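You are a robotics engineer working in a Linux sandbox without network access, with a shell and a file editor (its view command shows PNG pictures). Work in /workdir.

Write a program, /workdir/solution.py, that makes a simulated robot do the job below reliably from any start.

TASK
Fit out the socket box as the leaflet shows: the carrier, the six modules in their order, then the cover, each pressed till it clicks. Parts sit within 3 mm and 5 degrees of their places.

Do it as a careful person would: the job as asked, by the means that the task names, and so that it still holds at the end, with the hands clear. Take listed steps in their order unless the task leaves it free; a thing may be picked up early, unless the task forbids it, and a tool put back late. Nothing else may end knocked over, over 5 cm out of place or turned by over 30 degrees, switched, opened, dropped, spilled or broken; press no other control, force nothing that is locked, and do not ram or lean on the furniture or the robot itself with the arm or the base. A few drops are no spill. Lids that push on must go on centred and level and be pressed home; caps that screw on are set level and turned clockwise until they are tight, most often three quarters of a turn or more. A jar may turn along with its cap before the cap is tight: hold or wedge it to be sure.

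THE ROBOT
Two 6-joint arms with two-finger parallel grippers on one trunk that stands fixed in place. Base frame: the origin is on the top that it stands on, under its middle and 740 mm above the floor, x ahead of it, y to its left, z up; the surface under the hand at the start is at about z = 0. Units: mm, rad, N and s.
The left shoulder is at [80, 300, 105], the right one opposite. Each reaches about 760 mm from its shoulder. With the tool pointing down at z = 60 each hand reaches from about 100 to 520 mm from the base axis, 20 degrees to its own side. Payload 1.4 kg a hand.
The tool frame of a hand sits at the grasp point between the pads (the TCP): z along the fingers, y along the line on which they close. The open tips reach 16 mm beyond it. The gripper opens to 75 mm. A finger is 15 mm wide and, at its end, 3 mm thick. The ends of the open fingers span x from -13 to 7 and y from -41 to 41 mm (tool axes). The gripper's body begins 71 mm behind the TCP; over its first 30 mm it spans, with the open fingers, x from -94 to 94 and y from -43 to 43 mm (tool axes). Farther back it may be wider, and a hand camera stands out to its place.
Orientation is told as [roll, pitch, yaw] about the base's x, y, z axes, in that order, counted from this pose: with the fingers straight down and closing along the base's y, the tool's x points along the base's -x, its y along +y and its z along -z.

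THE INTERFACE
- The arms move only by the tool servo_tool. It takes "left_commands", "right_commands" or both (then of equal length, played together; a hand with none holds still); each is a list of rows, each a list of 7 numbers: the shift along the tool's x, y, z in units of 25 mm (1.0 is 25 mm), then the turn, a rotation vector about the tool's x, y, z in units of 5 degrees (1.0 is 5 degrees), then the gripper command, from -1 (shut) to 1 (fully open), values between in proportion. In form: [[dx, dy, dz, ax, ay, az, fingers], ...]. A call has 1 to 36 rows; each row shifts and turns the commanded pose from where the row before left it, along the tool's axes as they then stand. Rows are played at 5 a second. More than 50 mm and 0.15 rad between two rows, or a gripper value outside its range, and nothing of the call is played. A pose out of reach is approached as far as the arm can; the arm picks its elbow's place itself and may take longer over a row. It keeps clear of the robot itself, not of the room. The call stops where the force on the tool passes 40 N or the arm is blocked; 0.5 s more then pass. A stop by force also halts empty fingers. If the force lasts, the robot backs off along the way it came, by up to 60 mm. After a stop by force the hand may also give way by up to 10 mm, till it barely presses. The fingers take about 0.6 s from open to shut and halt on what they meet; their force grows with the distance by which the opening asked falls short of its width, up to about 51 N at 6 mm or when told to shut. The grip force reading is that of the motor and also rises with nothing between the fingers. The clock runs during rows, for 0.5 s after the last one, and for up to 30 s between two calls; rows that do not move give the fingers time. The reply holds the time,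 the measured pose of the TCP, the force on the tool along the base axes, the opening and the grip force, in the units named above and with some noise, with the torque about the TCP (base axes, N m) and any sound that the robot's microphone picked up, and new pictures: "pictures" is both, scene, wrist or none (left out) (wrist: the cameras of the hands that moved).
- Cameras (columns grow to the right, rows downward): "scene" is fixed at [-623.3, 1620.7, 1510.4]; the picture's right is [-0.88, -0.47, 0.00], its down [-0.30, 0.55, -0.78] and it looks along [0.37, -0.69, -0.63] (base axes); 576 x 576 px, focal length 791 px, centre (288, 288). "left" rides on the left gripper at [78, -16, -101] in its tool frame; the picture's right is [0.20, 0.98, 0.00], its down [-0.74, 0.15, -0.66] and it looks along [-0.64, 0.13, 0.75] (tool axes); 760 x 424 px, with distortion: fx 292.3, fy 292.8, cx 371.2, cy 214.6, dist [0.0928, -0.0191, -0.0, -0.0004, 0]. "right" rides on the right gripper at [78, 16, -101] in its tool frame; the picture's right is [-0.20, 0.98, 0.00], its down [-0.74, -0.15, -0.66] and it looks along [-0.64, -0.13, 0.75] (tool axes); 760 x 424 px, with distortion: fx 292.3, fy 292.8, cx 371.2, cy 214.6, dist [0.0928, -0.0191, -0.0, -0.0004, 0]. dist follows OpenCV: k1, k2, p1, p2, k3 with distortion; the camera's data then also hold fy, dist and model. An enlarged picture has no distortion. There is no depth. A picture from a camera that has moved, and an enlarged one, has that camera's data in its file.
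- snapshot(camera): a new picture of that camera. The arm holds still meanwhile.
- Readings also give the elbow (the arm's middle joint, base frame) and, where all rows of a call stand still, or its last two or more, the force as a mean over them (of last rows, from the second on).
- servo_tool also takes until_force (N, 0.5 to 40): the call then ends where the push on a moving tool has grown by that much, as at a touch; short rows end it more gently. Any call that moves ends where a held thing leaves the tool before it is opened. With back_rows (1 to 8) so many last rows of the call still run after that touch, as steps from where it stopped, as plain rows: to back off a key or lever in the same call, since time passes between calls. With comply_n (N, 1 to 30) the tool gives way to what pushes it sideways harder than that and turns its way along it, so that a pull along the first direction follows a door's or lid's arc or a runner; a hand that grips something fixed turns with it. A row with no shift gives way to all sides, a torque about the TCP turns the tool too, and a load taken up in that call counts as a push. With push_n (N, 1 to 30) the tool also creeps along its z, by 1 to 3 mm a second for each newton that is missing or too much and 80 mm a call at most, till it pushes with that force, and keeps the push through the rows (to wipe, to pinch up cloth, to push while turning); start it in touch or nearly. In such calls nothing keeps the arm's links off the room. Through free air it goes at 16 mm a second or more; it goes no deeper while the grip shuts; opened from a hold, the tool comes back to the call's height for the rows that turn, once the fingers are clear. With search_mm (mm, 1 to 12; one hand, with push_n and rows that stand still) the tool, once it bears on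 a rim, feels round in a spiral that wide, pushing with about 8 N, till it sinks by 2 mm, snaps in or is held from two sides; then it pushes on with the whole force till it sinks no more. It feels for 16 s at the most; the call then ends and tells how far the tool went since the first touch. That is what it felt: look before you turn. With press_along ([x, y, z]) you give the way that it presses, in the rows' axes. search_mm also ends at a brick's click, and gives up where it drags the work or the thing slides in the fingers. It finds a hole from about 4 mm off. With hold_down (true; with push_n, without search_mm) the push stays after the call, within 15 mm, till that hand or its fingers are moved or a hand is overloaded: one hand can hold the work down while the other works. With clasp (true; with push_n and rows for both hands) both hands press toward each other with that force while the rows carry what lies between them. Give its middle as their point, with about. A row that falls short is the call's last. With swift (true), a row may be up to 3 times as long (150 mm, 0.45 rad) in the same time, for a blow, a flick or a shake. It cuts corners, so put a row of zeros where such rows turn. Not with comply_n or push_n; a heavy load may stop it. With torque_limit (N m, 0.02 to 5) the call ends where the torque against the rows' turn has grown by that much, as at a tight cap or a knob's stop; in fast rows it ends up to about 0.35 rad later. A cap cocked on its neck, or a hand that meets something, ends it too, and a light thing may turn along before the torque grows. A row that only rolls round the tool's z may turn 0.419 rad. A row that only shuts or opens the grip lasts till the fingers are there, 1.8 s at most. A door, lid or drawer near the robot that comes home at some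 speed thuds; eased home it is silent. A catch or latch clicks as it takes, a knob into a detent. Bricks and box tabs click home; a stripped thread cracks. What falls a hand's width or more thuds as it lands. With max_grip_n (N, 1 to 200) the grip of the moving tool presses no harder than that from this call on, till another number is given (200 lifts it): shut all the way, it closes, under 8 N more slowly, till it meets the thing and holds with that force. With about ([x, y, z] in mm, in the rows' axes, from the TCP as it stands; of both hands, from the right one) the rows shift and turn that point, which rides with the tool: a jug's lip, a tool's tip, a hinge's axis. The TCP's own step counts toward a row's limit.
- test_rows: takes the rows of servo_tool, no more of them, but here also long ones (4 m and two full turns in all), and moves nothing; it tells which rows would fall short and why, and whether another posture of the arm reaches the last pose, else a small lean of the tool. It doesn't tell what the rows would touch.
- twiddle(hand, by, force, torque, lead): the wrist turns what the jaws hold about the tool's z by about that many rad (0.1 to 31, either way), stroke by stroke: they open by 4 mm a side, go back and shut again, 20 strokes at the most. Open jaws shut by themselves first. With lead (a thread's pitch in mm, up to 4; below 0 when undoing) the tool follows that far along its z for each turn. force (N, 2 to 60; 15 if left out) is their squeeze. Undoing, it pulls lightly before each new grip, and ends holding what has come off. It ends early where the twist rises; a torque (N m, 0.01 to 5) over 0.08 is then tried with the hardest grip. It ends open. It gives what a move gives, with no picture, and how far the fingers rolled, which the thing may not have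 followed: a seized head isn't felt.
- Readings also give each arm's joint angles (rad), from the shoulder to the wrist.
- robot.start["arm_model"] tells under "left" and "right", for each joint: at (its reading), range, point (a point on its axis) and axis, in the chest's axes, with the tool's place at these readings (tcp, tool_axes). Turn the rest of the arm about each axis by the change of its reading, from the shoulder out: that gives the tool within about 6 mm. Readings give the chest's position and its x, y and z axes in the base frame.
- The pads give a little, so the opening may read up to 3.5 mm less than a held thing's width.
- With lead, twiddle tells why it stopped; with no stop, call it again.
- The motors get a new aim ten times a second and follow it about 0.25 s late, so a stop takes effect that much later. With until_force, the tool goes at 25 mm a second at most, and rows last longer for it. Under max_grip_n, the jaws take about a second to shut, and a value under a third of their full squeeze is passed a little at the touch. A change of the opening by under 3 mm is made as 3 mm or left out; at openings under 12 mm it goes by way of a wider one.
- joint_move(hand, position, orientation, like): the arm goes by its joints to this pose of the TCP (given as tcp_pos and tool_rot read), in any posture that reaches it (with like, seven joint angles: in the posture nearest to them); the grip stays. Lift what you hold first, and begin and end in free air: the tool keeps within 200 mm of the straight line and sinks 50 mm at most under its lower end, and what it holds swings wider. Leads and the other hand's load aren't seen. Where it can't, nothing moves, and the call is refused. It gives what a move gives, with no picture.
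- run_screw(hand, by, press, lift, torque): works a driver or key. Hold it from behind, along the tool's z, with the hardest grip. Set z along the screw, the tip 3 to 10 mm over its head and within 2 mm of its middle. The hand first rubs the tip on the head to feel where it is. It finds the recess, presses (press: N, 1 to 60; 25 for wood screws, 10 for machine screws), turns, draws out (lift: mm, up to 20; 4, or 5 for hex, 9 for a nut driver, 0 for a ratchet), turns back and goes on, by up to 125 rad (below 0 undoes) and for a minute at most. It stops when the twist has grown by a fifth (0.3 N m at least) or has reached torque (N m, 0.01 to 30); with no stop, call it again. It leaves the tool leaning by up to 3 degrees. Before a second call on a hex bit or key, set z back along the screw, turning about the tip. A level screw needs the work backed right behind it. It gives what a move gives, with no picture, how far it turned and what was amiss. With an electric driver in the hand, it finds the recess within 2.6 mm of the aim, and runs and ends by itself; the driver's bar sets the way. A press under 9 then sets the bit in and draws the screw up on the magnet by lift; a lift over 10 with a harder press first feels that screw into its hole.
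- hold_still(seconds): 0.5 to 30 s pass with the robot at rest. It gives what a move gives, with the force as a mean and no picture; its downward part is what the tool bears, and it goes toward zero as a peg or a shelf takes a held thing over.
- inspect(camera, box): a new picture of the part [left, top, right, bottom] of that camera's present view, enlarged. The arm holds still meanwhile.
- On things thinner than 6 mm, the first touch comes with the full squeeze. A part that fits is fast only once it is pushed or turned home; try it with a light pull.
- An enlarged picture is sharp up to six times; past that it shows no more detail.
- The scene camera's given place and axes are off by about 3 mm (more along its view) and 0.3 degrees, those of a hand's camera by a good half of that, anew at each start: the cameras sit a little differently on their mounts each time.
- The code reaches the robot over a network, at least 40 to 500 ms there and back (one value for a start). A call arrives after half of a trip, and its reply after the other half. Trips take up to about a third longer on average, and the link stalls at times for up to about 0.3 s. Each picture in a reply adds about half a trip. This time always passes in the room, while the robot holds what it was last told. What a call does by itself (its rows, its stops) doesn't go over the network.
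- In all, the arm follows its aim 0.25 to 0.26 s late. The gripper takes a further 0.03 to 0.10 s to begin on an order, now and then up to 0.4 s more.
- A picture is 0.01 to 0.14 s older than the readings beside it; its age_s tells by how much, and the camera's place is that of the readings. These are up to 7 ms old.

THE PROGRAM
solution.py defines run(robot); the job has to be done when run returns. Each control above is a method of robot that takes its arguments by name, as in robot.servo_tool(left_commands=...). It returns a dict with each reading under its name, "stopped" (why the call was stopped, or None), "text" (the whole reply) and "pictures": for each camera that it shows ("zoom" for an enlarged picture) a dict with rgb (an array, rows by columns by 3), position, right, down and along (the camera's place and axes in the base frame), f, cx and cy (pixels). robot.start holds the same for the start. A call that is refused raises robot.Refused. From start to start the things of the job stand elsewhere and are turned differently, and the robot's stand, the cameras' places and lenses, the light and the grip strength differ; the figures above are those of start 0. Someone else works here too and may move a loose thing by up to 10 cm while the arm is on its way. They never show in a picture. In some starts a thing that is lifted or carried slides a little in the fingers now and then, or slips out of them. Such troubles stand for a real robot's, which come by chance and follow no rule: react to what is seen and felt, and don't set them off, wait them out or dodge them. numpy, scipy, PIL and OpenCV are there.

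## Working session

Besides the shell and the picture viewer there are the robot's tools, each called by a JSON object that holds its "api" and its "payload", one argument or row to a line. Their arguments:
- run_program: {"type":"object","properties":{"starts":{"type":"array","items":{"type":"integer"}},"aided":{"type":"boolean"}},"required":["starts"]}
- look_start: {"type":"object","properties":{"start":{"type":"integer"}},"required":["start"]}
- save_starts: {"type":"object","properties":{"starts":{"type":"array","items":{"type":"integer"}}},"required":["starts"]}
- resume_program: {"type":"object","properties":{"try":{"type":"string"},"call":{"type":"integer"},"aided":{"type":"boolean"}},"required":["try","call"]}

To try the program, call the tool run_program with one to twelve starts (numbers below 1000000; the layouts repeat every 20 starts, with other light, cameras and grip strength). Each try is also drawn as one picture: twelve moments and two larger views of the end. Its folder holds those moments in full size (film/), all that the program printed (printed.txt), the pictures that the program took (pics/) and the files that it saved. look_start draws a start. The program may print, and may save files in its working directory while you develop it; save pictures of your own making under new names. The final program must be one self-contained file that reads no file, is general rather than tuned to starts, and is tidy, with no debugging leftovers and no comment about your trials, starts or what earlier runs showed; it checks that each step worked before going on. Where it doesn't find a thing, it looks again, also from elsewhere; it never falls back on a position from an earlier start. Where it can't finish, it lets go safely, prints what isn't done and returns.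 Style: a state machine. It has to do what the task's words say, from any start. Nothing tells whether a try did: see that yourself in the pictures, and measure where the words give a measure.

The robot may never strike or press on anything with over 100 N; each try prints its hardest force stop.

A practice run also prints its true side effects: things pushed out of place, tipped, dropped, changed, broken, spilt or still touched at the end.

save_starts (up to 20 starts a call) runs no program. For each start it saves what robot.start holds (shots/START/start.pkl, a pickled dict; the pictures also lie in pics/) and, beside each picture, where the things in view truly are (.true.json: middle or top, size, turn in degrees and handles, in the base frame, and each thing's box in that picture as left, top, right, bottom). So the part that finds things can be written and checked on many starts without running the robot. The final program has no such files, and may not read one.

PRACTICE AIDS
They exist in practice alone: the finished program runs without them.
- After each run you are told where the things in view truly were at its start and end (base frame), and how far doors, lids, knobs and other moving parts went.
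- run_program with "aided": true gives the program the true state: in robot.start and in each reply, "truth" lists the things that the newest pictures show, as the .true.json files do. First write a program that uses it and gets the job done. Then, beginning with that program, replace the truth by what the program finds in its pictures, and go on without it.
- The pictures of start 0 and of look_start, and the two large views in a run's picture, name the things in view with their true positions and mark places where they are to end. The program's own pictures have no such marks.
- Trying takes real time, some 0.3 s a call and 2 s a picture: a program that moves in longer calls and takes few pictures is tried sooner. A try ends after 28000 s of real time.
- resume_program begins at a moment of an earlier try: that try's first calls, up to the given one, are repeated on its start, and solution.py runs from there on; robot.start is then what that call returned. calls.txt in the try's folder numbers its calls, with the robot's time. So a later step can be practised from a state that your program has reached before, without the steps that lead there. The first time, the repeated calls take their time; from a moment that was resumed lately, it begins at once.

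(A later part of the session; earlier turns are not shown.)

```bash
cd /workdir; cat src/p1*.py src/p2*.py
```

```text
# ---------------------------------------------------------------- shapes of the things

class Shape:
    """Edges to fit, blocks that hide them or can be hit, and spots of a known paint."""

    def __init__(self):
        self.lines, self.blocks, self.spots = [], [], []

    def line(self, a, b):
        self.lines.append((np.array(a, float), np.array(b, float)))

    def loop(self, points):
        for a, b in zip(points, np.roll(points, 1, axis=0)):
            self.line(a, b)

    def rect(self, a, b, z, x=0.0, y=0.0):
        self.loop([(x + i * a, y + j * b, z) for i, j in ((1, 1), (-1, 1), (-1, -1), (1, -1))])

    def circle(self, radius, z, x=0.0, y=0.0, sides=24):
        angles = np.arange(sides) * 2 * np.pi / sides
        radius /= np.cos(np.pi / sides)
        self.loop([(x + radius * np.cos(t), y + radius * np.sin(t), z) for t in angles])

    def posts(self, a, b, low, high, inset=0.0):
        for i, j in product((1, -1), repeat=2):
            self.line((i * (a - inset), j * (b - inset), low), (i * a, j * b, high))

    def block(self, a, b, low, high, x=0.0, y=0.0):
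        self.blocks.append((x, y, (low + high) / 2, a, b, (high - low) / 2))

    def ring(self, a, b, inner_a, inner_b, low, high):
        for side in (1, -1):
            self.block(a, (b - inner_b) / 2, low, high, y=side * (b + inner_b) / 2)
            self.block((a - inner_a) / 2, b, low, high, x=side * (a + inner_a) / 2)

    def paint(self, colour, xs, ys, zs):
        self.spots += [(colour, point) for point in product(xs, ys, zs)]

    def add(self, other, offset):
        self.lines += [(a + offset, b + offset) for a, b in other.lines]
        self.blocks += [(*(block[:3] + offset), *block[3:]) for block in other.solid]

    def finish(self, spacing):
        counts = [max(1, int(length(b - a) / spacing)) for a, b in self.lines]
        self.points = np.array([a + (b - a) * (k + 0.5) / n
                                for (a, b), n in zip(self.lines, counts) for k in range(n)])
        self.tangents = np.repeat([unit(b - a) for a, b in self.lines], counts, axis=0)
        self.solid = np.array(self.blocks)
        low = (self.solid[:, :3] - self.solid[:, 3:]).min(0)
        high = (self.solid[:, :3] + self.solid[:, 3:]).max(0)
        self.centre, self.half = (low + high) / 2, (high - low) / 2
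        self.radius = length(self.half)
        self.corners = self.centre + CORNERS * self.half
        self.spot_paints = np.array([PAINTS.index(c) for c, _ in self.spots], int)
        self.spot_points = np.array([p for _, p in self.spots], float).reshape(-1, 3)
        return self

    def hulls(self, placed):
        return [carry(placed, block[:3] + CORNERS * block[3:]) for block in self.solid]

    def hides(self, points, eye):
        """Which of the points lie behind a block, seen from the eye."""
        rays = unit(eye - points)
        rays = np.where(np.abs(rays) < 1e-9, 1e-9, rays)[:, None]
        middle = (self.solid[:, :3] - points[:, None]) / rays
        reach = (self.solid[:, 3:] - 0.02) / np.abs(rays)
        enter, leave = (middle - reach).max(2), (middle + reach).min(2)
        return (leave > np.maximum(enter, 0) + 0.25).any(1)


PAINTS = ['dark', 'white', 'red', 'yellow', 'green', 'blue', 'orange']
RIM, PLATE_TOP, CARRIER_TOP, COVER_TOP, BOARD_TOP = 58.0, 21.5, 14.0, 19.0, 9.0
CAP_FOOT, CAP_TOP, CAP_HALF, BOWL_FLOOR = 24.7, 38.0, 22.5, 26.0
SHEET = pose(turns(0, 60 * DEG), (0, -96, 2))


def box_shape():
    s = Shape()
    s.block(139.4, 59.4, 3, PLATE_TOP)
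    s.rect(139.4, 59.4, PLATE_TOP)
    s.rect(139.4, 59.4, 3)
    s.posts(139.4, 59.4, 3, PLATE_TOP)
    s.ring(105, 30, 95.5, 25, PLATE_TOP, RIM)
    s.rect(105, 30, RIM)
    s.rect(95.5, 25, RIM)
    s.rect(105, 30, PLATE_TOP)
    s.posts(105, 30, PLATE_TOP, RIM)
    for y in (2.4, 4.7, -2.4, -4.7):
        s.line((-95.5, y, RIM - 15.75), (95.5, y, RIM - 15.75))
    s.rect(35.4, 8.15, PLATE_TOP, y=-44.75)
    s.paint('orange', (-110, -116, -122), (-3, 3), (44,))
    return s.finish(4)


def carrier_shape():
    s, flange = Shape(), 5.7
    s.ring(98.5, 25.9, 92.1, 21.5, flange, CARRIER_TOP)
    s.ring(94, 23, 92.1, 21.5, 0, flange)
    for rect in ((98.5, 25.9, CARRIER_TOP), (98.5, 25.9, flange), (92.1, 21.5, CARRIER_TOP), (92.1, 21.5, 0), (94, 23, 0)):
        s.rect(*rect)
    s.posts(98.5, 25.9, flange, CARRIER_TOP)
    for x in np.arange(-2, 3) * 23.5:
        s.block(1.05, 21.5, flange, CARRIER_TOP, x=x)
        for side, z in product((1.05, -1.05), (flange, CARRIER_TOP)):
            s.line((x + side, -21.5, z), (x + side, 21.5, z))
        s.paint('dark', (x,), (-12, 0, 12), (CARRIER_TOP,))
    s.paint('dark', np.linspace(-90, 90, 10), (-23.7, 23.7), (CARRIER_TOP,))
    s.paint('dark', (-95, 95), (-12, 0, 12), (CARRIER_TOP,))
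    return s.finish(3)


def cover_shape():
    s = Shape()
    s.ring(105, 30, 93.6, 23.4, 11, COVER_TOP)
    s.ring(105, 30, 100, 27, 0, 11)
    for rect in ((105, 30, COVER_TOP), (105, 30, 0), (93.6, 23.4, COVER_TOP), (93.6, 23.4, 11), (100, 27, 0)):
        s.rect(*rect)
    s.posts(105, 30, 0, COVER_TOP)
    s.paint('white', np.linspace(-95, 95, 10), (-26.5, 26.5), (COVER_TOP,))
    s.paint('white', (-99, 99), (-14, 0, 14), (COVER_TOP,))
    return s.finish(3)


def module_shape(colour, half):
    """A coloured cap on a dark body with a bevelled foot, and what its kind has on top."""
    s, bevel, inset, brim = Shape(), 2.25, 1.5, 37.75
    a, b, body_a, body_b = half - 0.27, CAP_HALF - 0.25, half - 1.8, 20.5
    s.block(a, b, CAP_FOOT, brim)
    s.rect(a, b, CAP_FOOT)
    s.rect(a, b, brim)
    s.posts(a, b, CAP_FOOT, brim)
    s.block(body_a, body_b, bevel, CAP_FOOT)
    s.rect(body_a, body_b, bevel)
    s.posts(body_a, body_b, bevel, CAP_FOOT)
    s.block(body_a - inset, body_b - inset, 0, bevel)
    s.rect(body_a - inset, body_b - inset, 0)
    s.posts(body_a, body_b, 0, bevel, inset)
    if half == CAP_HALF:
        s.circle(18.75, CAP_TOP)
    elif colour == 'dark':
        s.block(8.8, 18.95, brim, 39.9)
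        s.rect(8.8, 18.95, 39.9)
        s.rect(4.1, 1.6, 40.4)
    elif colour == 'yellow':
        for y in (9, -9):
            s.rect(6.6, 2.8, 38.15, y=y)
    elif colour == 'green':
        s.block(7.7, 13.05, brim, 39.3)
        s.rect(7.7, 13.05, 39.3)
    else:
        s.block(5.5, 5.5, brim, 44)
        s.circle(8, 42.7, sides=12)
        s.circle(6.5, 44.2, sides=12)
    across, along = np.array([-0.5, 0.5]) * a, (-14, 0, 14)
    s.paint(colour, (-a, a), along, (30, 34))
    s.paint(colour, across, (-b, b), (32,))
    s.paint(colour, (-0.8 * a, 0.8 * a), (-18, 18), (40 if colour == 'dark' else CAP_TOP,))
    s.paint('dark', (-body_a, body_a), along, (7, 15))
    s.paint('dark', across, (-body_b, body_b), (11,))
    s.paint('dark', across, (-10, 10), (0,))
    return s.finish(2.5)


def board_shape(a, b):
    s = Shape()
    s.block(a, b, 0, BOARD_TOP)
    s.rect(a, b, BOARD_TOP)
    s.rect(a, b, 0)
    return s.finish(6)


def leaflet_shape():
    """The sheet's outline, its panels and the drawing from above, on the leaning stand."""
    s = Shape()
    s.block(210, 96, -2, -1)
    sheet = Shape()
    sheet.rect(210, 152.5, 0, y=152.5)
    sheet.rect(45.5, 19.7, 0, 151.5, 63)
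    for u in (-100.3, 0, 100.3):
        sheet.line((u, 7, 0), (u, 272, 0))
    for t in (140, 272):
        sheet.line((-200, t, 0), (200, t, 0))
    s.lines = [(carry(SHEET, a), carry(SHEET, b)) for a, b in sheet.lines]
    return s.finish(6)


class Part:
    """A part to fit: its shape, its seat in the box, and where it was last seen."""

    def __init__(self, name, shape, paint, seat, mouth, entry):
        """The part enters its place at the mouth's height over the seat, and clears all at the entry's."""
        self.name, self.shape, self.paint = name, shape, paint
        self.seat, self.mouth, self.entry = seat, mouth, entry
        self.frame = shape.half[0] > 50
        self.socket = not self.frame and shape.half[0] > 20
        self.snug = 4.0 if self.frame else 6.0 if self.socket else 10.5
        self.pose, self.in_doubt, self.fitted = None, False, False
        self.failed_grasps, self.moves, self.jams = [], 0, 0

    @property
    def middle(self):
        return carry(self.pose, self.shape.centre)

    def attitudes(self, leaning):
        """The ways a module can lie on a flat top, or also lean on something, in every direction."""
        rests = [(np.eye(3), np.pi / 2 if self.socket else np.pi), (turns(0, np.pi), np.pi)]
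        for axis in (1,) if self.socket else (1, 0):
            tilts = (85,) if not leaning else (20, 45, 65, 85, 105) if axis else (20, 85)
            rests += [(turns(axis, tilt * DEG), 2 * np.pi) for tilt in tilts]
        return [turns(2, yaw) @ rest for rest, span in rests for yaw in np.arange(0, span - 0.01, 11.25 * DEG)]

    def block(self, placed):
        """The block that the part takes up at a pose."""
        return placed @ shift(*self.shape.centre), self.shape.half

    def balls(self):
        """Balls (x, y, z, radius) that roughly fill the part."""
        centre, half = self.shape.centre, self.shape.half
        radius = min(half.min(), 13)
        steps = [np.linspace(radius - h, h - radius, int(np.ceil(h / radius - 0.2))) for h in half]
        return np.array([(*(centre + offset), radius + 1) for offset in product(*steps)])


def parts_in_order():
    """The parts as the leaflet orders them; the box's x runs from the gland to the far end."""
    modules = [('white socket', 'white', -70), ('black rocker', 'dark', -35.25), ('yellow charger', 'yellow', -11.75),
               ('green pilot light', 'green', 11.75), ('blue dimmer', 'blue', 35.25), ('red socket', 'red', 70)]
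    return [Part('carrier', carrier_shape(), 'dark', shift(z=RIM - 6), 6, 30),
            *(Part(name, module_shape(paint, 22.5 if 'socket' in name else 11.25), paint, shift(x, 0, 41.5), 24.5, 46)
              for name, paint, x in modules),
            Part('cover', cover_shape(), 'white', shift(z=RIM), 9, 36)]


# ---------------------------------------------------------------- pictures and edge fitting

def sample(image, pixels, border=cv2.BORDER_REPLICATE):
    """The image read between its pixels, at an array of (column, row) pairs."""
    grid = np.asarray(pixels, np.float32)
    values = cv2.remap(image, grid.reshape(len(grid), -1, 2), None, cv2.INTER_LINEAR, borderMode=border)
    return values.reshape(grid.shape[:-1] + image.shape[2:])


def edge_field(image, blocked):
    """Edge strength (0 to 1) times the cosine and sine of twice the edge's angle."""
    log = np.log(image + 20)
    gx, gy = cv2.Sobel(log, -1, 1, 0) / 8, cv2.Sobel(log, -1, 0, 1) / 8
    xx, yy, xy = (gx * gx).sum(2), (gy * gy).sum(2), (gx * gy).sum(2)
    field = np.dstack([yy - xx, -2 * xy]) / (xx + yy + 0.05 ** 2)[..., None]
    field[cv2.dilate(blocked, np.ones((3, 3), np.uint8)) > 0] = 0
    return field


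def doubled(tangents):
    angle = 2 * np.arctan2(tangents[:, 1], tangents[:, 0])
    return np.c_[np.cos(angle), np.sin(angle)].astype(np.float32)


class View:
    """A picture, its lens, the camera's pose, the pixels that are blocked and the shapes that may screen others."""

    def __init__(self, rgb, focal, centre, radial, camera):
        self.image = cv2.GaussianBlur(rgb.astype(np.float32), (0, 0), 0.7)
        self.focal, self.centre, self.radial = np.array(focal), np.array(centre), radial
        self.camera = camera
        self.size = np.array(rgb.shape[1::-1])
        self.blocked = np.zeros(rgb.shape[:2], np.uint8)
        self.wood = np.median(self.image[::8, ::8].reshape(-1, 3), axis=0)
        self.arm = self.joints = self.behind_fingers = None
        self.screens = []

    @classmethod
    def of(cls, picture):
        u, _, vt = np.linalg.svd(np.c_[picture['right'], picture['down'], picture['along']])
        return cls(picture['rgb'], (picture['f'], picture.get('fy', picture['f'])),
                   (picture['cx'] - 0.5, picture['cy'] - 0.5), picture.get('dist', (0, 0))[:2],
                   pose(u @ vt, picture['position']))

    def project(self, points):
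        """Pixels of points given in the camera's axes."""
        flat = points[..., :2] / np.maximum(points[..., 2:], 1)
        r2 = np.minimum((flat * flat).sum(-1, keepdims=True), 3)
        return self.centre + self.focal * flat * (1 + self.radial[0] * r2 + self.radial[1] * r2 * r2)

    def pixels(self, points):
        return self.project(carry(inverse(self.camera), points))

    def rays(self, pixels):
        flat = bent = (pixels - self.centre) / self.focal
        for _ in range(6 if self.radial[0] else 0):
            r2 = (flat * flat).sum(-1, keepdims=True)
            flat = bent / (1 + self.radial[0] * r2 + self.radial[1] * r2 * r2)
        return np.concatenate([flat, np.ones_like(flat[..., :1])], -1)

    def shows(self, pixels):
        inside = ((pixels > 3) & (pixels < self.size - 4)).all(-1)
        column, row = pixels[inside].round().astype(int).T
        inside[inside] = self.blocked[row, column] == 0
        return inside

    def screened(self, placed, points):
        """Which points of a thing at that pose lie behind one of the screens."""
        hidden = np.zeros(len(points), bool)
        for shape, at in self.screens:
            hidden |= shape.hides(carry(inverse(at) @ placed, points), carry(inverse(at), self.camera[:3, 3]))
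        return hidden

    def grain(self, point):
        """About how many mm a pixel covers at that point."""
        return max(carry(inverse(self.camera), point)[2], 30) / self.focal[0]

    def block(self, hulls, margin):
        """Blocks what lies behind convex things, each given by its corners."""
        for corners in hulls:
            local = carry(inverse(self.camera), corners)
            spread = np.linspace(local[:, None], local, 5).reshape(-1, 3)
            grown = (spread[:, None] + CORNERS * margin).reshape(-1, 3)
            grown = grown[grown[:, 2] > 0.5 * length(grown[:, :2])]
            if len(grown):
                cv2.fillConvexPoly(self.blocked, cv2.convexHull(self.project(grown).astype(np.int32)), 1)

    def balance(self, tint):
        """Takes the wood to be of this tint, and as light as most of the picture."""
        free = self.image[::6, ::6][self.blocked[::6, ::6] == 0]
        if len(free):
            self.wood = tint / tint.mean() * np.percentile(free.mean(1), 60)

    def share_shown(self, shape, placed):
        points = carry(inverse(self.camera) @ placed, shape.points[::3])
        return (self.shows(self.project(points)) & (points[:, 2] > 20)).mean()

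    def patch(self, point, radius, grain):
        """The surroundings of a point, as a camera aimed at it would see them."""
        offset = carry(inverse(self.camera), point)
        aim = turn(unit(np.cross(EZ, offset)) * np.arccos(unit(offset)[2]))
        half, focal = int(radius / grain), length(offset) / grain
        steps = np.arange(-half, half + 1) / focal
        rays = np.dstack([*np.meshgrid(steps, steps), np.ones((2 * half + 1,) * 2)]) @ aim.T
        source = self.project(rays * 1000)
        shrink = grain / self.grain(point)
        image = cv2.GaussianBlur(self.image, (0, 0), 0.4 * shrink) if shrink > 1.5 else self.image
        out = View(sample(image, source), (focal, focal), (half, half), (0, 0), self.camera @ pose(aim))
        out.blocked, out.wood = (~self.shows(source)).astype(np.uint8), self.wood
        return out


class Fit:
    """A shape's pose as seen in a view, with how well and how much of it was seen."""

    def __init__(self, view, shape, placed, prior, reaches, spots=True):
        self.view, self.shape = view, shape
        weight = np.diag(np.asarray(prior, float) ** -2) if np.ndim(prior) == 1 else prior
        grain = view.grain(carry(placed, shape.centre))
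        self.pose = placed
        for reach in reaches:
            reach = max(reach / grain, 0.9)
            self.match(reach)
            for _ in range(3):
                misses, jacobian = self.misses()
                trust = 0.3 * self.strength / (misses ** 2 + (0.5 * reach) ** 2)
                self.information = jacobian.T @ (jacobian * trust[:, None])
                pull = jacobian.T @ (trust * misses) + weight @ step_between(placed, self.pose, shape.centre)
                self.pose = nudged(self.pose, -np.linalg.solve(self.information + weight, pull), shape.centre)
        support = self.strength * np.exp(-0.5 * (self.misses()[0] / reach) ** 2)
        self.edges = float(support.sum() / (len(support) + 3))
        self.paint = self.paint_match() if spots and shape.spots else 1.0
        self.merit = self.edges * (0.3 + 0.7 * self.paint)
        self.score = self.merit * ramp(self.seen, -0.1, 0.6)

    def match(self, reach):
        """Finds the picture's edge next to each visible point of the shape's edges."""
        view, shape = self.view, self.shape
        local = inverse(view.camera) @ self.pose
        open_to_eye = ~shape.hides(shape.points, inverse(local)[:3, 3])
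        points = carry(local, shape.points)
        seen = open_to_eye & (points[:, 2] > 20) & view.shows(view.project(points)) & ~view.screened(self.pose, shape.points)
        self.seen = seen.sum() / max(open_to_eye.sum(), 1)
        self.points, self.index, points = shape.points[seen], np.nonzero(seen)[0], points[seen]
        self.strength, self.planes = np.zeros(0), np.zeros((0, 3))
        if not seen.any():
            return
        pixels = view.project(points)
        tangents = view.project(points + shape.tangents[seen] @ local[:3, :3].T) - pixels
        normals = unit(tangents) @ [[0, 1], [-1, 0]]
        offsets = np.arange(-int(2.5 * reach + 2), int(2.5 * reach + 2) + 1)
        grid = (pixels[:, None, None] + offsets[:, None, None] * normals[:, None, None]
                + np.linspace(-1, 1, 5)[:, None] * tangents[:, None, None])
        profile = sample(view.image, grid).mean(2)
        slope, offsets = length(profile[:, 2:] - profile[:, :-2]) / 2, offsets[1:-1]
        contrast = slope / (profile[:, 1:-1].mean(2) + 20)
        strength = contrast / (contrast + 0.04) * (contrast > 0.008)
        peak = np.pad((slope[:, 1:-1] >= slope[:, 2:]) & (slope[:, 1:-1] > slope[:, :-2]), ((0, 0), (1, 1)))
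        merit = peak * strength * np.exp(-0.5 * (offsets / reach) ** 2)
        rows, best = np.arange(len(pixels)), np.clip(merit.argmax(1), 1, len(offsets) - 2)
        before, at, after = (slope[rows, best + k] for k in (-1, 0, 1))
        fine = np.clip(0.5 * (before - after) / np.minimum(before - 2 * at + after, -1e-6), -0.5, 0.5)
        found = pixels + (offsets[best] + fine)[:, None] * normals
        planes = unit(np.cross(view.rays(found), view.rays(found + unit(tangents))))
        per_pixel = np.abs((planes * (view.rays(found + normals) - view.rays(found))).sum(1)) * points[:, 2]
        self.planes = planes / np.maximum(per_pixel, 1e-3)[:, None]
        self.strength = np.where(merit[rows, best] > 0, strength[rows, best], 0)

    def misses(self):
        """Distances in pixels from the matched edges, and how a nudge changes them."""
        local = inverse(self.view.camera) @ self.pose
        normals = self.planes @ local[:3, :3]
        return ((carry(local, self.points) * self.planes).sum(1),
                np.c_[normals, np.cross(self.points - self.shape.centre, normals)])

    def weight(self):
        """How firmly the fit pins the pose down, given that the camera's own pose is a little off."""
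        local = inverse(self.view.camera) @ self.pose
        back, lever = local[:3, :3].T, carry(local, self.shape.centre)
        spread = np.block([[back, -back @ np.cross(np.eye(3), lever)], [np.zeros((3, 3)), back]])
        shake = np.repeat([0.7, 0.003] if self.view.arm else [4.0, 0.006], 3)
        own = np.linalg.inv(0.1 * self.information + np.diag([1e-4] * 3 + [4] * 3))
        return np.linalg.inv(own + spread * shake ** 2 @ spread.T)

    def paint_match(self):
        """How well the spots in plain view show their paints; the worst paint counts the most."""
        shape, camera = self.shape, inverse(self.pose) @ self.view.camera
        pixels = self.view.pixels(carry(self.pose, shape.spot_points))
        seen = self.view.shows(pixels) & ~self.view.screened(self.pose, shape.spot_points)
        for eye in carry(camera, 0.16 * length(camera[:3, 3] - shape.centre) * np.array([EX, -EX, EY, -EY])):
            seen &= ~shape.hides(shape.spot_points, eye)
        if not seen.any():
            return 0.7
        paints = shape.spot_paints[seen]
        shown = paint_shares(sample(self.view.image, pixels[seen]), self.view.wood)[np.arange(len(paints)), paints]
        return float(0.5 * shown.mean() + 0.5 * min(shown[paints == p].mean() for p in set(paints)))


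def ramp(value, low, high):
    return np.clip((value - low) / (high - low), 0, 1)


def paint_shares(rgb, wood):
    """How much each colour looks like each of the paints, judged against the table's wood."""
    log = np.log((rgb + 8) / (wood + 8)).astype(np.float32)
    a, b, light = log[..., 0] - log[..., 1], log[..., 1] - log[..., 2], log.mean(-1)
    red = ramp(a - np.maximum(b, 0), 0.15, 0.3) * ramp(b, 0.18, 0.08)
    yellow = ramp(b - 0.8 * a, 0.11, 0.2) * ramp(a + 0.1 * light, -0.2, -0.1)
    green = ramp(a + 0.1 * light, -0.12, -0.22) * ramp(b - 0.5 * a, 0.02, 0.11)
    blue = ramp(b, -0.2, -0.27) * ramp(a, 0.1, 0)
    orange = ramp(a - 0.3 * b, 0.12, 0.25) * ramp(b, -0.07, 0.02)
    plain, grey = 1 - np.maximum.reduce([red, yellow, green, blue]), ramp(b, -0.06, -0.11)
    dark = plain * np.maximum(ramp(light, -0.5, -0.9), grey * ramp(light, 0.25, 0))
    white = plain * ramp(light, -0.8, -0.3) * (0.4 + 0.6 * grey * ramp(light, -0.3, 0.15))
    return np.stack([dark, white, red, yellow, green, blue, orange], -1)


def slide(view, shape, guesses, radius, grain, keep):
    """Slides each guess over the picture; gives the best few, each where it fits best."""
    middle = carry(guesses[0], shape.centre)
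    depth = length(middle - view.camera[:3, 3])
    extent = shape.radius * min(1.8, depth / max(depth - 0.7 * shape.radius, 1))
    patch = view.patch(middle, extent + radius, grain)
    maps = np.dstack([edge_field(patch.image, patch.blocked),
                      paint_shares(patch.image, patch.wood) * (patch.blocked == 0)[..., None]])
    span = int(radius / grain)
    maps = np.pad(cv2.GaussianBlur(maps, (0, 0), 1.3).transpose(2, 0, 1), ((0, 0), (span, span), (span, span)))
    windows = np.lib.stride_tricks.sliding_window_view(maps, (2 * span + 1,) * 2, (1, 2))[..., ::2, ::2]
    thin = slice(None, None, max(1, len(shape.points) // 160))
    points, tangents = shape.points[thin], shape.tangents[thin]

    def shown(model_points, local):
        pixels = patch.project(carry(local, model_points))
        open_to_eye = ~shape.hides(model_points, inverse(local)[:3, 3])
        seen = open_to_eye & ((pixels > 0) & (pixels < patch.size - 1)).all(1)
        return seen, pixels[seen], max(open_to_eye.sum(), 1)

    found = []
    for guess in guesses:
        local = inverse(patch.camera) @ guess
        seen, pixels, count = shown(points, local)
        angles = doubled(patch.project(carry(local, points[seen] + tangents[seen])) - pixels)
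        column, row = pixels.round().astype(int).T
        score = np.einsum('nc,cnij->ij', angles, windows[:2, row, column]) / count
        seen, pixels, count = shown(shape.spot_points, local)
        column, row = pixels.round().astype(int).T
        score += 0.4 * windows[2 + shape.spot_paints[seen], row, column].sum(0) / max(count, 20)
        down, right = (np.array(np.unravel_index(score.argmax(), score.shape)) * 2 - span) / patch.focal
        found.append((score.max(), patch.camera @ pose(turn((-down, right, 0))) @ local))
    found.sort(key=lambda entry: -entry[0])
    return [placed for _, placed in found[:keep]]
```

```bash
cd /workdir; cat src/p4*.py
```

```text
# ---------------------------------------------------------------- finding things

def prior_along(frame, placed, sigmas):
    """A fit's prior, given as spreads along and about the axes of a frame."""
    axes = np.kron(np.eye(2), frame[:3, :3].T @ placed[:3, :3])
    return axes.T @ np.diag(np.asarray(sigmas, float) ** -2) @ axes


def about_middle(shape, middle, rotations):
    return [pose(rotation, middle - rotation @ shape.centre) for rotation in rotations]


def seek(view, shape, guesses, radius, sigmas, keep=3, frame=np.eye(4)):
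    """Fits of the shape within the radius of the guesses, the best first."""
    grain = 1.0 if shape.radius < 60 else 1.3 if shape.radius < 200 else 2.5
    reaches = [3 * grain, 2 * grain, 1.2 * grain, 0.7 * grain, 0.4 * grain]
    fits = [Fit(view, shape, start, prior_along(frame, start, sigmas), reaches)
            for start in slide(view, shape, guesses, radius, grain, keep)]
    return sorted(fits, key=lambda fit: -fit.score)


def seek_near(view, shape, placed, radius, swing, sigmas):
    """Seeks a shape whose turn about the upright is known to within the swing."""
    step = 2.5 / shape.radius
    angles = np.arange(-int(swing / step), int(swing / step) + 1) * step
    guesses = about_middle(shape, carry(placed, shape.centre), turns(2, angles) @ placed[:3, :3])
    return seek(view, shape, guesses, radius, sigmas, 3 if swing else 1)[0]


def track(view, shape, placed, radius, swing, sigmas, frame=np.eye(4)):
    """Fits a shape that is likely still where it was, or else has been pushed a little."""
    def fit_from(start):
        return Fit(view, shape, start, prior_along(frame, start, sigmas), (3, 2, 1.3, 0.8, 0.5))

    steady = fit_from(placed)
    if not radius:
        return steady
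    found = seek_near(view, shape, placed, radius, swing, (radius, radius, 5, 0.05, 0.05, 0.1)).pose
    spin = turn_of(found[:3, :3] @ placed[:3, :3].T)[2]
    eye, old, new = view.camera[:3, 3], carry(placed, shape.centre), carry(found, shape.centre)
    level = eye + (new - eye) * (old - eye)[2] / min((new - eye)[2], -1)
    pushed = fit_from(about_middle(shape, level, [turns(2, spin) @ placed[:3, :3]])[0])
    return pushed if pushed.edges > steady.edges + 0.05 else steady


def seek_module(view, part, middle, radius, leaning=True):
    """Seeks a module that may lie in any way."""
    guesses = about_middle(part.shape, middle, part.attitudes(leaning))
    return seek(view, part.shape, guesses, radius, (25, 25, 10, 0.25, 0.25, 0.3), 10 if leaning else 6)


def in_fingers(view, part, tool, grasp):
    """Fits of a held part: one as it was last seen to sit, and the best one if it may have slid."""
    placed, sigmas = tool @ inverse(grasp), (4, 2, 3, 0.03, 0.15, 0.03)
    steady = Fit(view, part.shape, placed, np.repeat([0.01, 0.0002], 3), (0.8, 0.5))
    fit = Fit(view, part.shape, placed, prior_along(tool, placed, sigmas), (3, 2, 1.3, 0.8, 0.5))
    for step, count in ((2 if part.frame else 6, 3), (3 if part.frame else 8, 11)):
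        swings = sorted(np.arange(-count, count + 1) * step * DEG, key=abs)
        guesses = [nudged(tool, np.r_[0, 0, 0, swing * EY], PAD) @ inverse(grasp) for swing in swings]
        slid = seek(view, part.shape, guesses, 3 * count, sigmas, 3, tool)[0]
        fit = slid if slid.merit > fit.merit + 0.04 else fit
        if max(fit.merit, steady.merit) > 0.5:
            break
    return steady, fit


def fused(fits):
    """The pose on which several fits of one thing agree best."""
    first, centre, weights = fits[0].pose, fits[0].shape.centre, [fit.weight() for fit in fits]
    pull = sum(weight @ step_between(first, fit.pose, centre) for weight, fit in zip(weights, fits))
    return nudged(first, np.linalg.solve(sum(weights), pull), centre)


def pins_across(views, part, placed):
    """Whether the part is a socket whose two pin holes lie along its y, where they should lie along its x."""
    darkness = np.zeros(2)
    for view, (k, axis) in product(views if part.socket else (), enumerate((EX, EY))):
        eye = carry(inverse(placed), view.camera[:3, 3])
        for hole in (BOWL_FLOOR * EZ + side * 9.5 * axis for side in (1, -1)):
            mouth = hole + (eye - hole) * (CAP_TOP - BOWL_FLOOR) / (eye[2] - BOWL_FLOOR)
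            ring = turns(2, np.arange(8) * np.pi / 4) @ EX
            pixels = view.pixels(carry(placed, np.vstack([hole + ring, hole + 4.5 * ring])))
            if eye[2] > 60 and length(mouth[:2]) < 18 and view.shows(pixels).all():
                light = np.log(sample(view.image, pixels).max(1) + 10)
                darkness[k] += np.median(light[8:]) - np.median(light[:8])
    return darkness[1] > darkness[0] + 0.4


def best_views(views, shape, placed, count):
    """The views that show the most of a shape, and from nearest."""
    middle = carry(placed, shape.centre)
    merits = [view.share_shown(shape, placed) ** 2 * unit(view.camera[:3, 3] - middle)[2] / (view.grain(middle) + 0.3)
              for view in views]
    return [views[k] for k in np.argsort(merits)[::-1][:count] if merits[k] > 0.02]


class TopMap:
    """Edges and paints of several views, laid together on the level plane at one height."""

    CELL, CORNER, CELLS = 2.5, np.array([-90.0, -760.0]), (308, 620)

    def __init__(self, views, height, earlier=None):
        """With earlier views, only the paints that have appeared since then are kept."""
        self.views, self.height = views, height
        xs, ys = (self.CORNER[k] + self.CELL * np.arange(self.CELLS[k]) for k in (0, 1))
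        self.points = points = np.dstack([*np.meshgrid(xs, ys), np.full(self.CELLS[::-1], height)]).astype(np.float32)
        self.in_reach = (np.hypot(points[..., 0] - 60, np.abs(points[..., 1]) - 300) < 540) & (points[..., 0] > (-90 if earlier else 105))
        total = np.zeros(self.CELLS[::-1] + (2 + len(PAINTS),), np.float32)
        weights = np.full(self.CELLS[::-1], 0.004, np.float32)
        for view in views:
            local = carry(inverse(view.camera).astype(np.float32), points)
            pixels, steep = view.project(local), (view.camera[2, 3] - height) / length(local)
            seen = view.shows(pixels) & (local[..., 2] > 20) & (steep > 0.33)
            if seen.any():
                left, top, wide, high = cv2.boundingRect(seen.astype(np.uint8))
                window = np.s_[top:top + high, left:left + wide]
                fine = cv2.GaussianBlur(view.image, (0, 0), 0.3 * self.CELL / view.grain(points[seen].mean(0)))
                image = sample(fine, pixels[window])
                weight = (seen * (steep / (np.abs(local[..., 2]) / view.focal[0] + 0.3)) ** 3)[window]
                layers = np.dstack([edge_field(image, (~seen[window]).astype(np.uint8)), paint_shares(image, view.wood)])
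                total[window] += layers * weight[..., None]
                weights[window] += weight
        self.layers = total / weights[..., None]
        if earlier:
            before = cv2.dilate(TopMap(earlier, height).layers, np.ones((3, 3), np.uint8))
            self.layers[..., 2:] = np.maximum(self.layers - before, 0)[..., 2:]

    def peaks(self, score, count, apart):
        """Indices and places of the highest peaks."""
        score, out = score.copy(), []
        for _ in range(count):
            row, column = np.unravel_index(score.argmax(), score.shape)
            out.append(((row, column), self.CORNER + self.CELL * np.array([column, row])))
            cv2.circle(score, (int(column), int(row)), int(apart / self.CELL), -9, -1)
        return out

    def blobs(self, paint, count):
        """The middles of the strongest blobs of a paint."""
        layer = np.ascontiguousarray(self.layers[..., 2 + PAINTS.index(paint)])
        score = (cv2.GaussianBlur(layer, (0, 0), 3.5) - cv2.GaussianBlur(layer, (0, 0), 12)) * self.in_reach
        return [np.r_[place, self.height] for index, place in self.peaks(score, count, 30) if score[index] > 0.02]

    def within(self, point, radius):
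        return length(self.points[..., :2] - point[:2]) < radius

    def places(self, shape, level, yaws, count, zone=1):
        """Likely poses of a level shape whose edges at that level lie in this map's plane."""
        chosen = (np.abs(shape.points[:, 2] - level) < 6) & (np.abs(shape.tangents[:, 2]) < 0.95)
        spots = shape.spot_points[np.abs(shape.spot_points[:, 2] - level) < 6]
        channels = [0, 1] + ([2 + shape.spot_paints[0]] if len(spots) else [])
        half = int(shape.radius / self.CELL) + 2
        layers = cv2.GaussianBlur(np.ascontiguousarray(self.layers[..., channels]), (0, 0), 1.0)
        layers = np.pad(layers, ((half, half), (half, half), (0, 0)))
        scores = []
        for rotation in turns(2, yaws):
            template = np.zeros((2 * half + 1, 2 * half + 1, len(channels)), np.float32)
            column, row, _ = (shape.points[chosen] @ rotation.T / self.CELL + half).round().astype(int).T
            np.add.at(template[..., :2], (row, column), doubled(shape.tangents[chosen] @ rotation.T) / len(row))
            if len(spots):
                column, row, _ = (spots @ rotation.T / self.CELL + half).round().astype(int).T
                template[row, column, 2] = 0.3 / len(row)
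            scores.append(cv2.matchTemplate(layers, template, cv2.TM_CCORR))
        best = np.argmax(scores, axis=0)
        return [flat_pose(*place, self.height - level, yaws[best[index]])
                for index, place in self.peaks(np.max(scores, axis=0) * zone, count, 20)]


def best_of(fits):
    return max((fit for fit in fits if fit is not None), key=lambda fit: fit.score, default=None)


def find_level(views, top_map, shape, level, yaws, sigmas, count=3):
    """The best fit of a flat-lying shape anywhere in the map."""
    return best_of(seek_near(view, shape, placed, 12, 2.5 * DEG, sigmas)
                   for placed in top_map.places(shape, level, yaws, count) for view in best_views(views, shape, placed, 2))


def find_box(view, shape):
    """The best fit of the box in one view, either way round."""
    return best_of(seek_near(view, shape, placed @ flat_pose(0, 0, 0, end), 25, 4 * DEG, (30, 30, 12, 0.05, 0.05, 0.1))
                   for placed in TopMap([view], RIM).places(shape, RIM, np.arange(0, 180, 3) * DEG, 2) for end in (0, np.pi))


def right_way_round(views, shape, placed):
    """The box's pose or that with its ends swapped: the orange gland and the label tell which."""
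    ends, votes = [placed, placed @ HALF_TURN], 0
    for view in best_views(views, shape, placed, 6):
        near = seek_near(view, shape, placed, 60, 6 * DEG, (30, 30, 15, 0.06, 0.06, 0.1)).pose
        fits = [Fit(view, shape, near @ inverse(placed) @ end, (2, 2, 2, 0.02, 0.02, 0.02), (1.5, 1)) for end in ends]
        if best_of(fits).edges > 0.45:
            votes += fits[0].paint - fits[1].paint + 5 * (fits[0].edges - fits[1].edges)
    return ends[int(votes < 0)]


def find_leaflet(views, shape):
    """The leaflet's pose: its foot gives the line it stands on, its panels where along that line."""
    top_map = TopMap(views, 2)
    foot = find_level(views, top_map, shape, 2, np.arange(-140, -40, 2) * DEG, (20, 20, 5, 0.02, 0.02, 0.05))
    if foot is None or foot.edges < 0.4:
        return None
    found = flat_pose(*foot.pose[:2, 3], 0, yaw_of(foot.pose))
    fits = []
    for panels in range(-2, 3):
        placed = found @ shift(100.3 * panels)
        own = [seek_near(view, shape, placed, 25, 0, (20, 20, 5, 0.02, 0.02, 0.03))
               for view in best_views(views, shape, found, 5)]
        fits.append((sum(fit.seen * (fit.edges - 0.3) for fit in own), placed))
    return max(fits, key=lambda entry: entry[0])[1]


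def sightings(top_map, part):
    """Where the map's views may show a loose part: pairs of a merit and a pose."""
    shape, views = part.shape, top_map.views
    if part.frame:
        for placed in top_map.places(shape, 2 * shape.half[2], np.arange(0, 180, 3) * DEG, 3, top_map.in_reach):
            fit = best_of(seek_near(view, shape, placed, 12, 2.5 * DEG, (20, 20, 7, 0.08, 0.06, 0.1))
                          for view in best_views(views, shape, placed, 2))
            yield [(fit.score, fit.pose)] if fit else []
        return
    for middle in top_map.blobs(part.paint, 4) + (top_map.blobs('dark', 4) if part.paint == 'white' else []):
        chosen, found = best_views(views, shape, pose(position=middle - shape.centre), 3), []
        for fit in seek_module(chosen[0], part, middle, 28, False)[:2] if chosen else []:
            others = [seek_near(view, shape, fit.pose, 20, 0, (20, 20, 7, 0.05, 0.05, 0.05)).score for view in chosen[1:]]
            found.append(((fit.score + max(others, default=0.3)) / 2, fit.pose))
        yield found


def candidates(top_maps, part, taken):
    """Poses at which a loose part may lie, the likeliest first, away from the places taken."""
    found, taken = [], list(taken)

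    def fresh(least):
        for merit, placed in sorted(found, key=lambda entry: -entry[0]):
            middle = carry(placed, part.shape.centre)
            if merit > least and all(length(middle - place) > 22 for place in taken):
                taken.append(middle)
                yield placed

    for top_map in top_maps:
        for group in sightings(top_map, part):
            found += group
            yield from fresh(0.62)
        yield from fresh(0.5)
    yield from fresh(0.15)


def recognise(views, part, guess):
    """A loose part's pose in enlarged views of its place, and how well it fits them (0 to 1)."""
    shape, best = part.shape, (0, guess)
    for view in views:
        starts = ([seek_near(view, shape, guess, 20, 4 * DEG, (20, 20, 10, 0.2, 0.1, 0.1))] if part.frame else
                  seek_module(view, part, carry(guess, shape.centre), 25)[:4])
        for start in starts:
            fits = [seek_near(other, shape, start.pose, 8, 0, (6, 6, 6, 0.1, 0.1, 0.1)) for other in views]
            placed = fused(fits)
            merit = np.mean([Fit(other, shape, placed, (1.5, 1.5, 1.5, 0.01, 0.01, 0.01), (2, 1.3, 0.8, 0.6)).score for other in views])
            if merit > best[0]:
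                best = merit, placed
    merit, placed = best
    return merit, placed @ QUARTER_TURN if pins_across(views, part, placed) else placed


class Calibration:
    """Works out the box's pose and the arms' errors from all sightings of the box."""

    def __init__(self, arms, box):
        self.arms, self.sightings = arms, []
        self.place = np.r_[box[:2, 3], 0, yaw_of(box)]

    @property
    def box(self):
        return flat_pose(*self.place)

    def add(self, fit):
        view, whiten = fit.view, np.linalg.cholesky(fit.weight()).T
        self.sightings.append((view.arm, view.joints, view.camera, inverse(view.camera) @ fit.pose, fit.shape.centre, whiten))

    def misses(self, values):
        """The sightings' misses, and how far the start poses lie from where they were read."""
        box, out = flat_pose(*values[:4]), []
        for arm, calibration in zip([*self.arms, None], [*np.split(values[4:], 2), None]):
            own = [sighting[1:] for sighting in self.sightings if sighting[0] is arm]
            if own:
                joints, cameras, seen, centres, whiten = (np.array(column) for column in zip(*own))
                if arm:
                    cameras = nudged(arm.tool_at(joints, calibration), calibration[9:15]) @ arm.given_mount
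                out.append((whiten @ step_between(cameras @ seen, box, centres[0])[..., None])[..., 0])
            if arm:
                out.append(step_between(arm.forward(arm.home), arm.tool_at(arm.home, calibration)) * np.repeat([0.4, 0], 3))
        return np.vstack(out)

    def solve(self):
        values = np.concatenate([self.place] + [arm.calibration for arm in self.arms])
        weights = np.r_[0, 0, 0.1, 0, ARM_SPREADS ** -2, ARM_SPREADS ** -2]
        for tolerance in (30, 10, 5, 4):
            misses = self.misses(values)
            trust = np.repeat(1 / (1 + (length(misses) / tolerance) ** 2), 6)
            jacobian = np.array([(self.misses(values + step) - misses).ravel() for step in np.eye(len(values)) * 1e-5]).T / 1e-5
            values = values - np.linalg.solve(jacobian.T @ (jacobian * trust[:, None]) + np.diag(weights + 1e-6),
                                              jacobian.T @ (trust * misses.ravel()) + weights * values)
        self.place = values[:4]
        for arm, calibration in zip(self.arms, np.split(values[4:], 2)):
            arm.calibration = calibration
```

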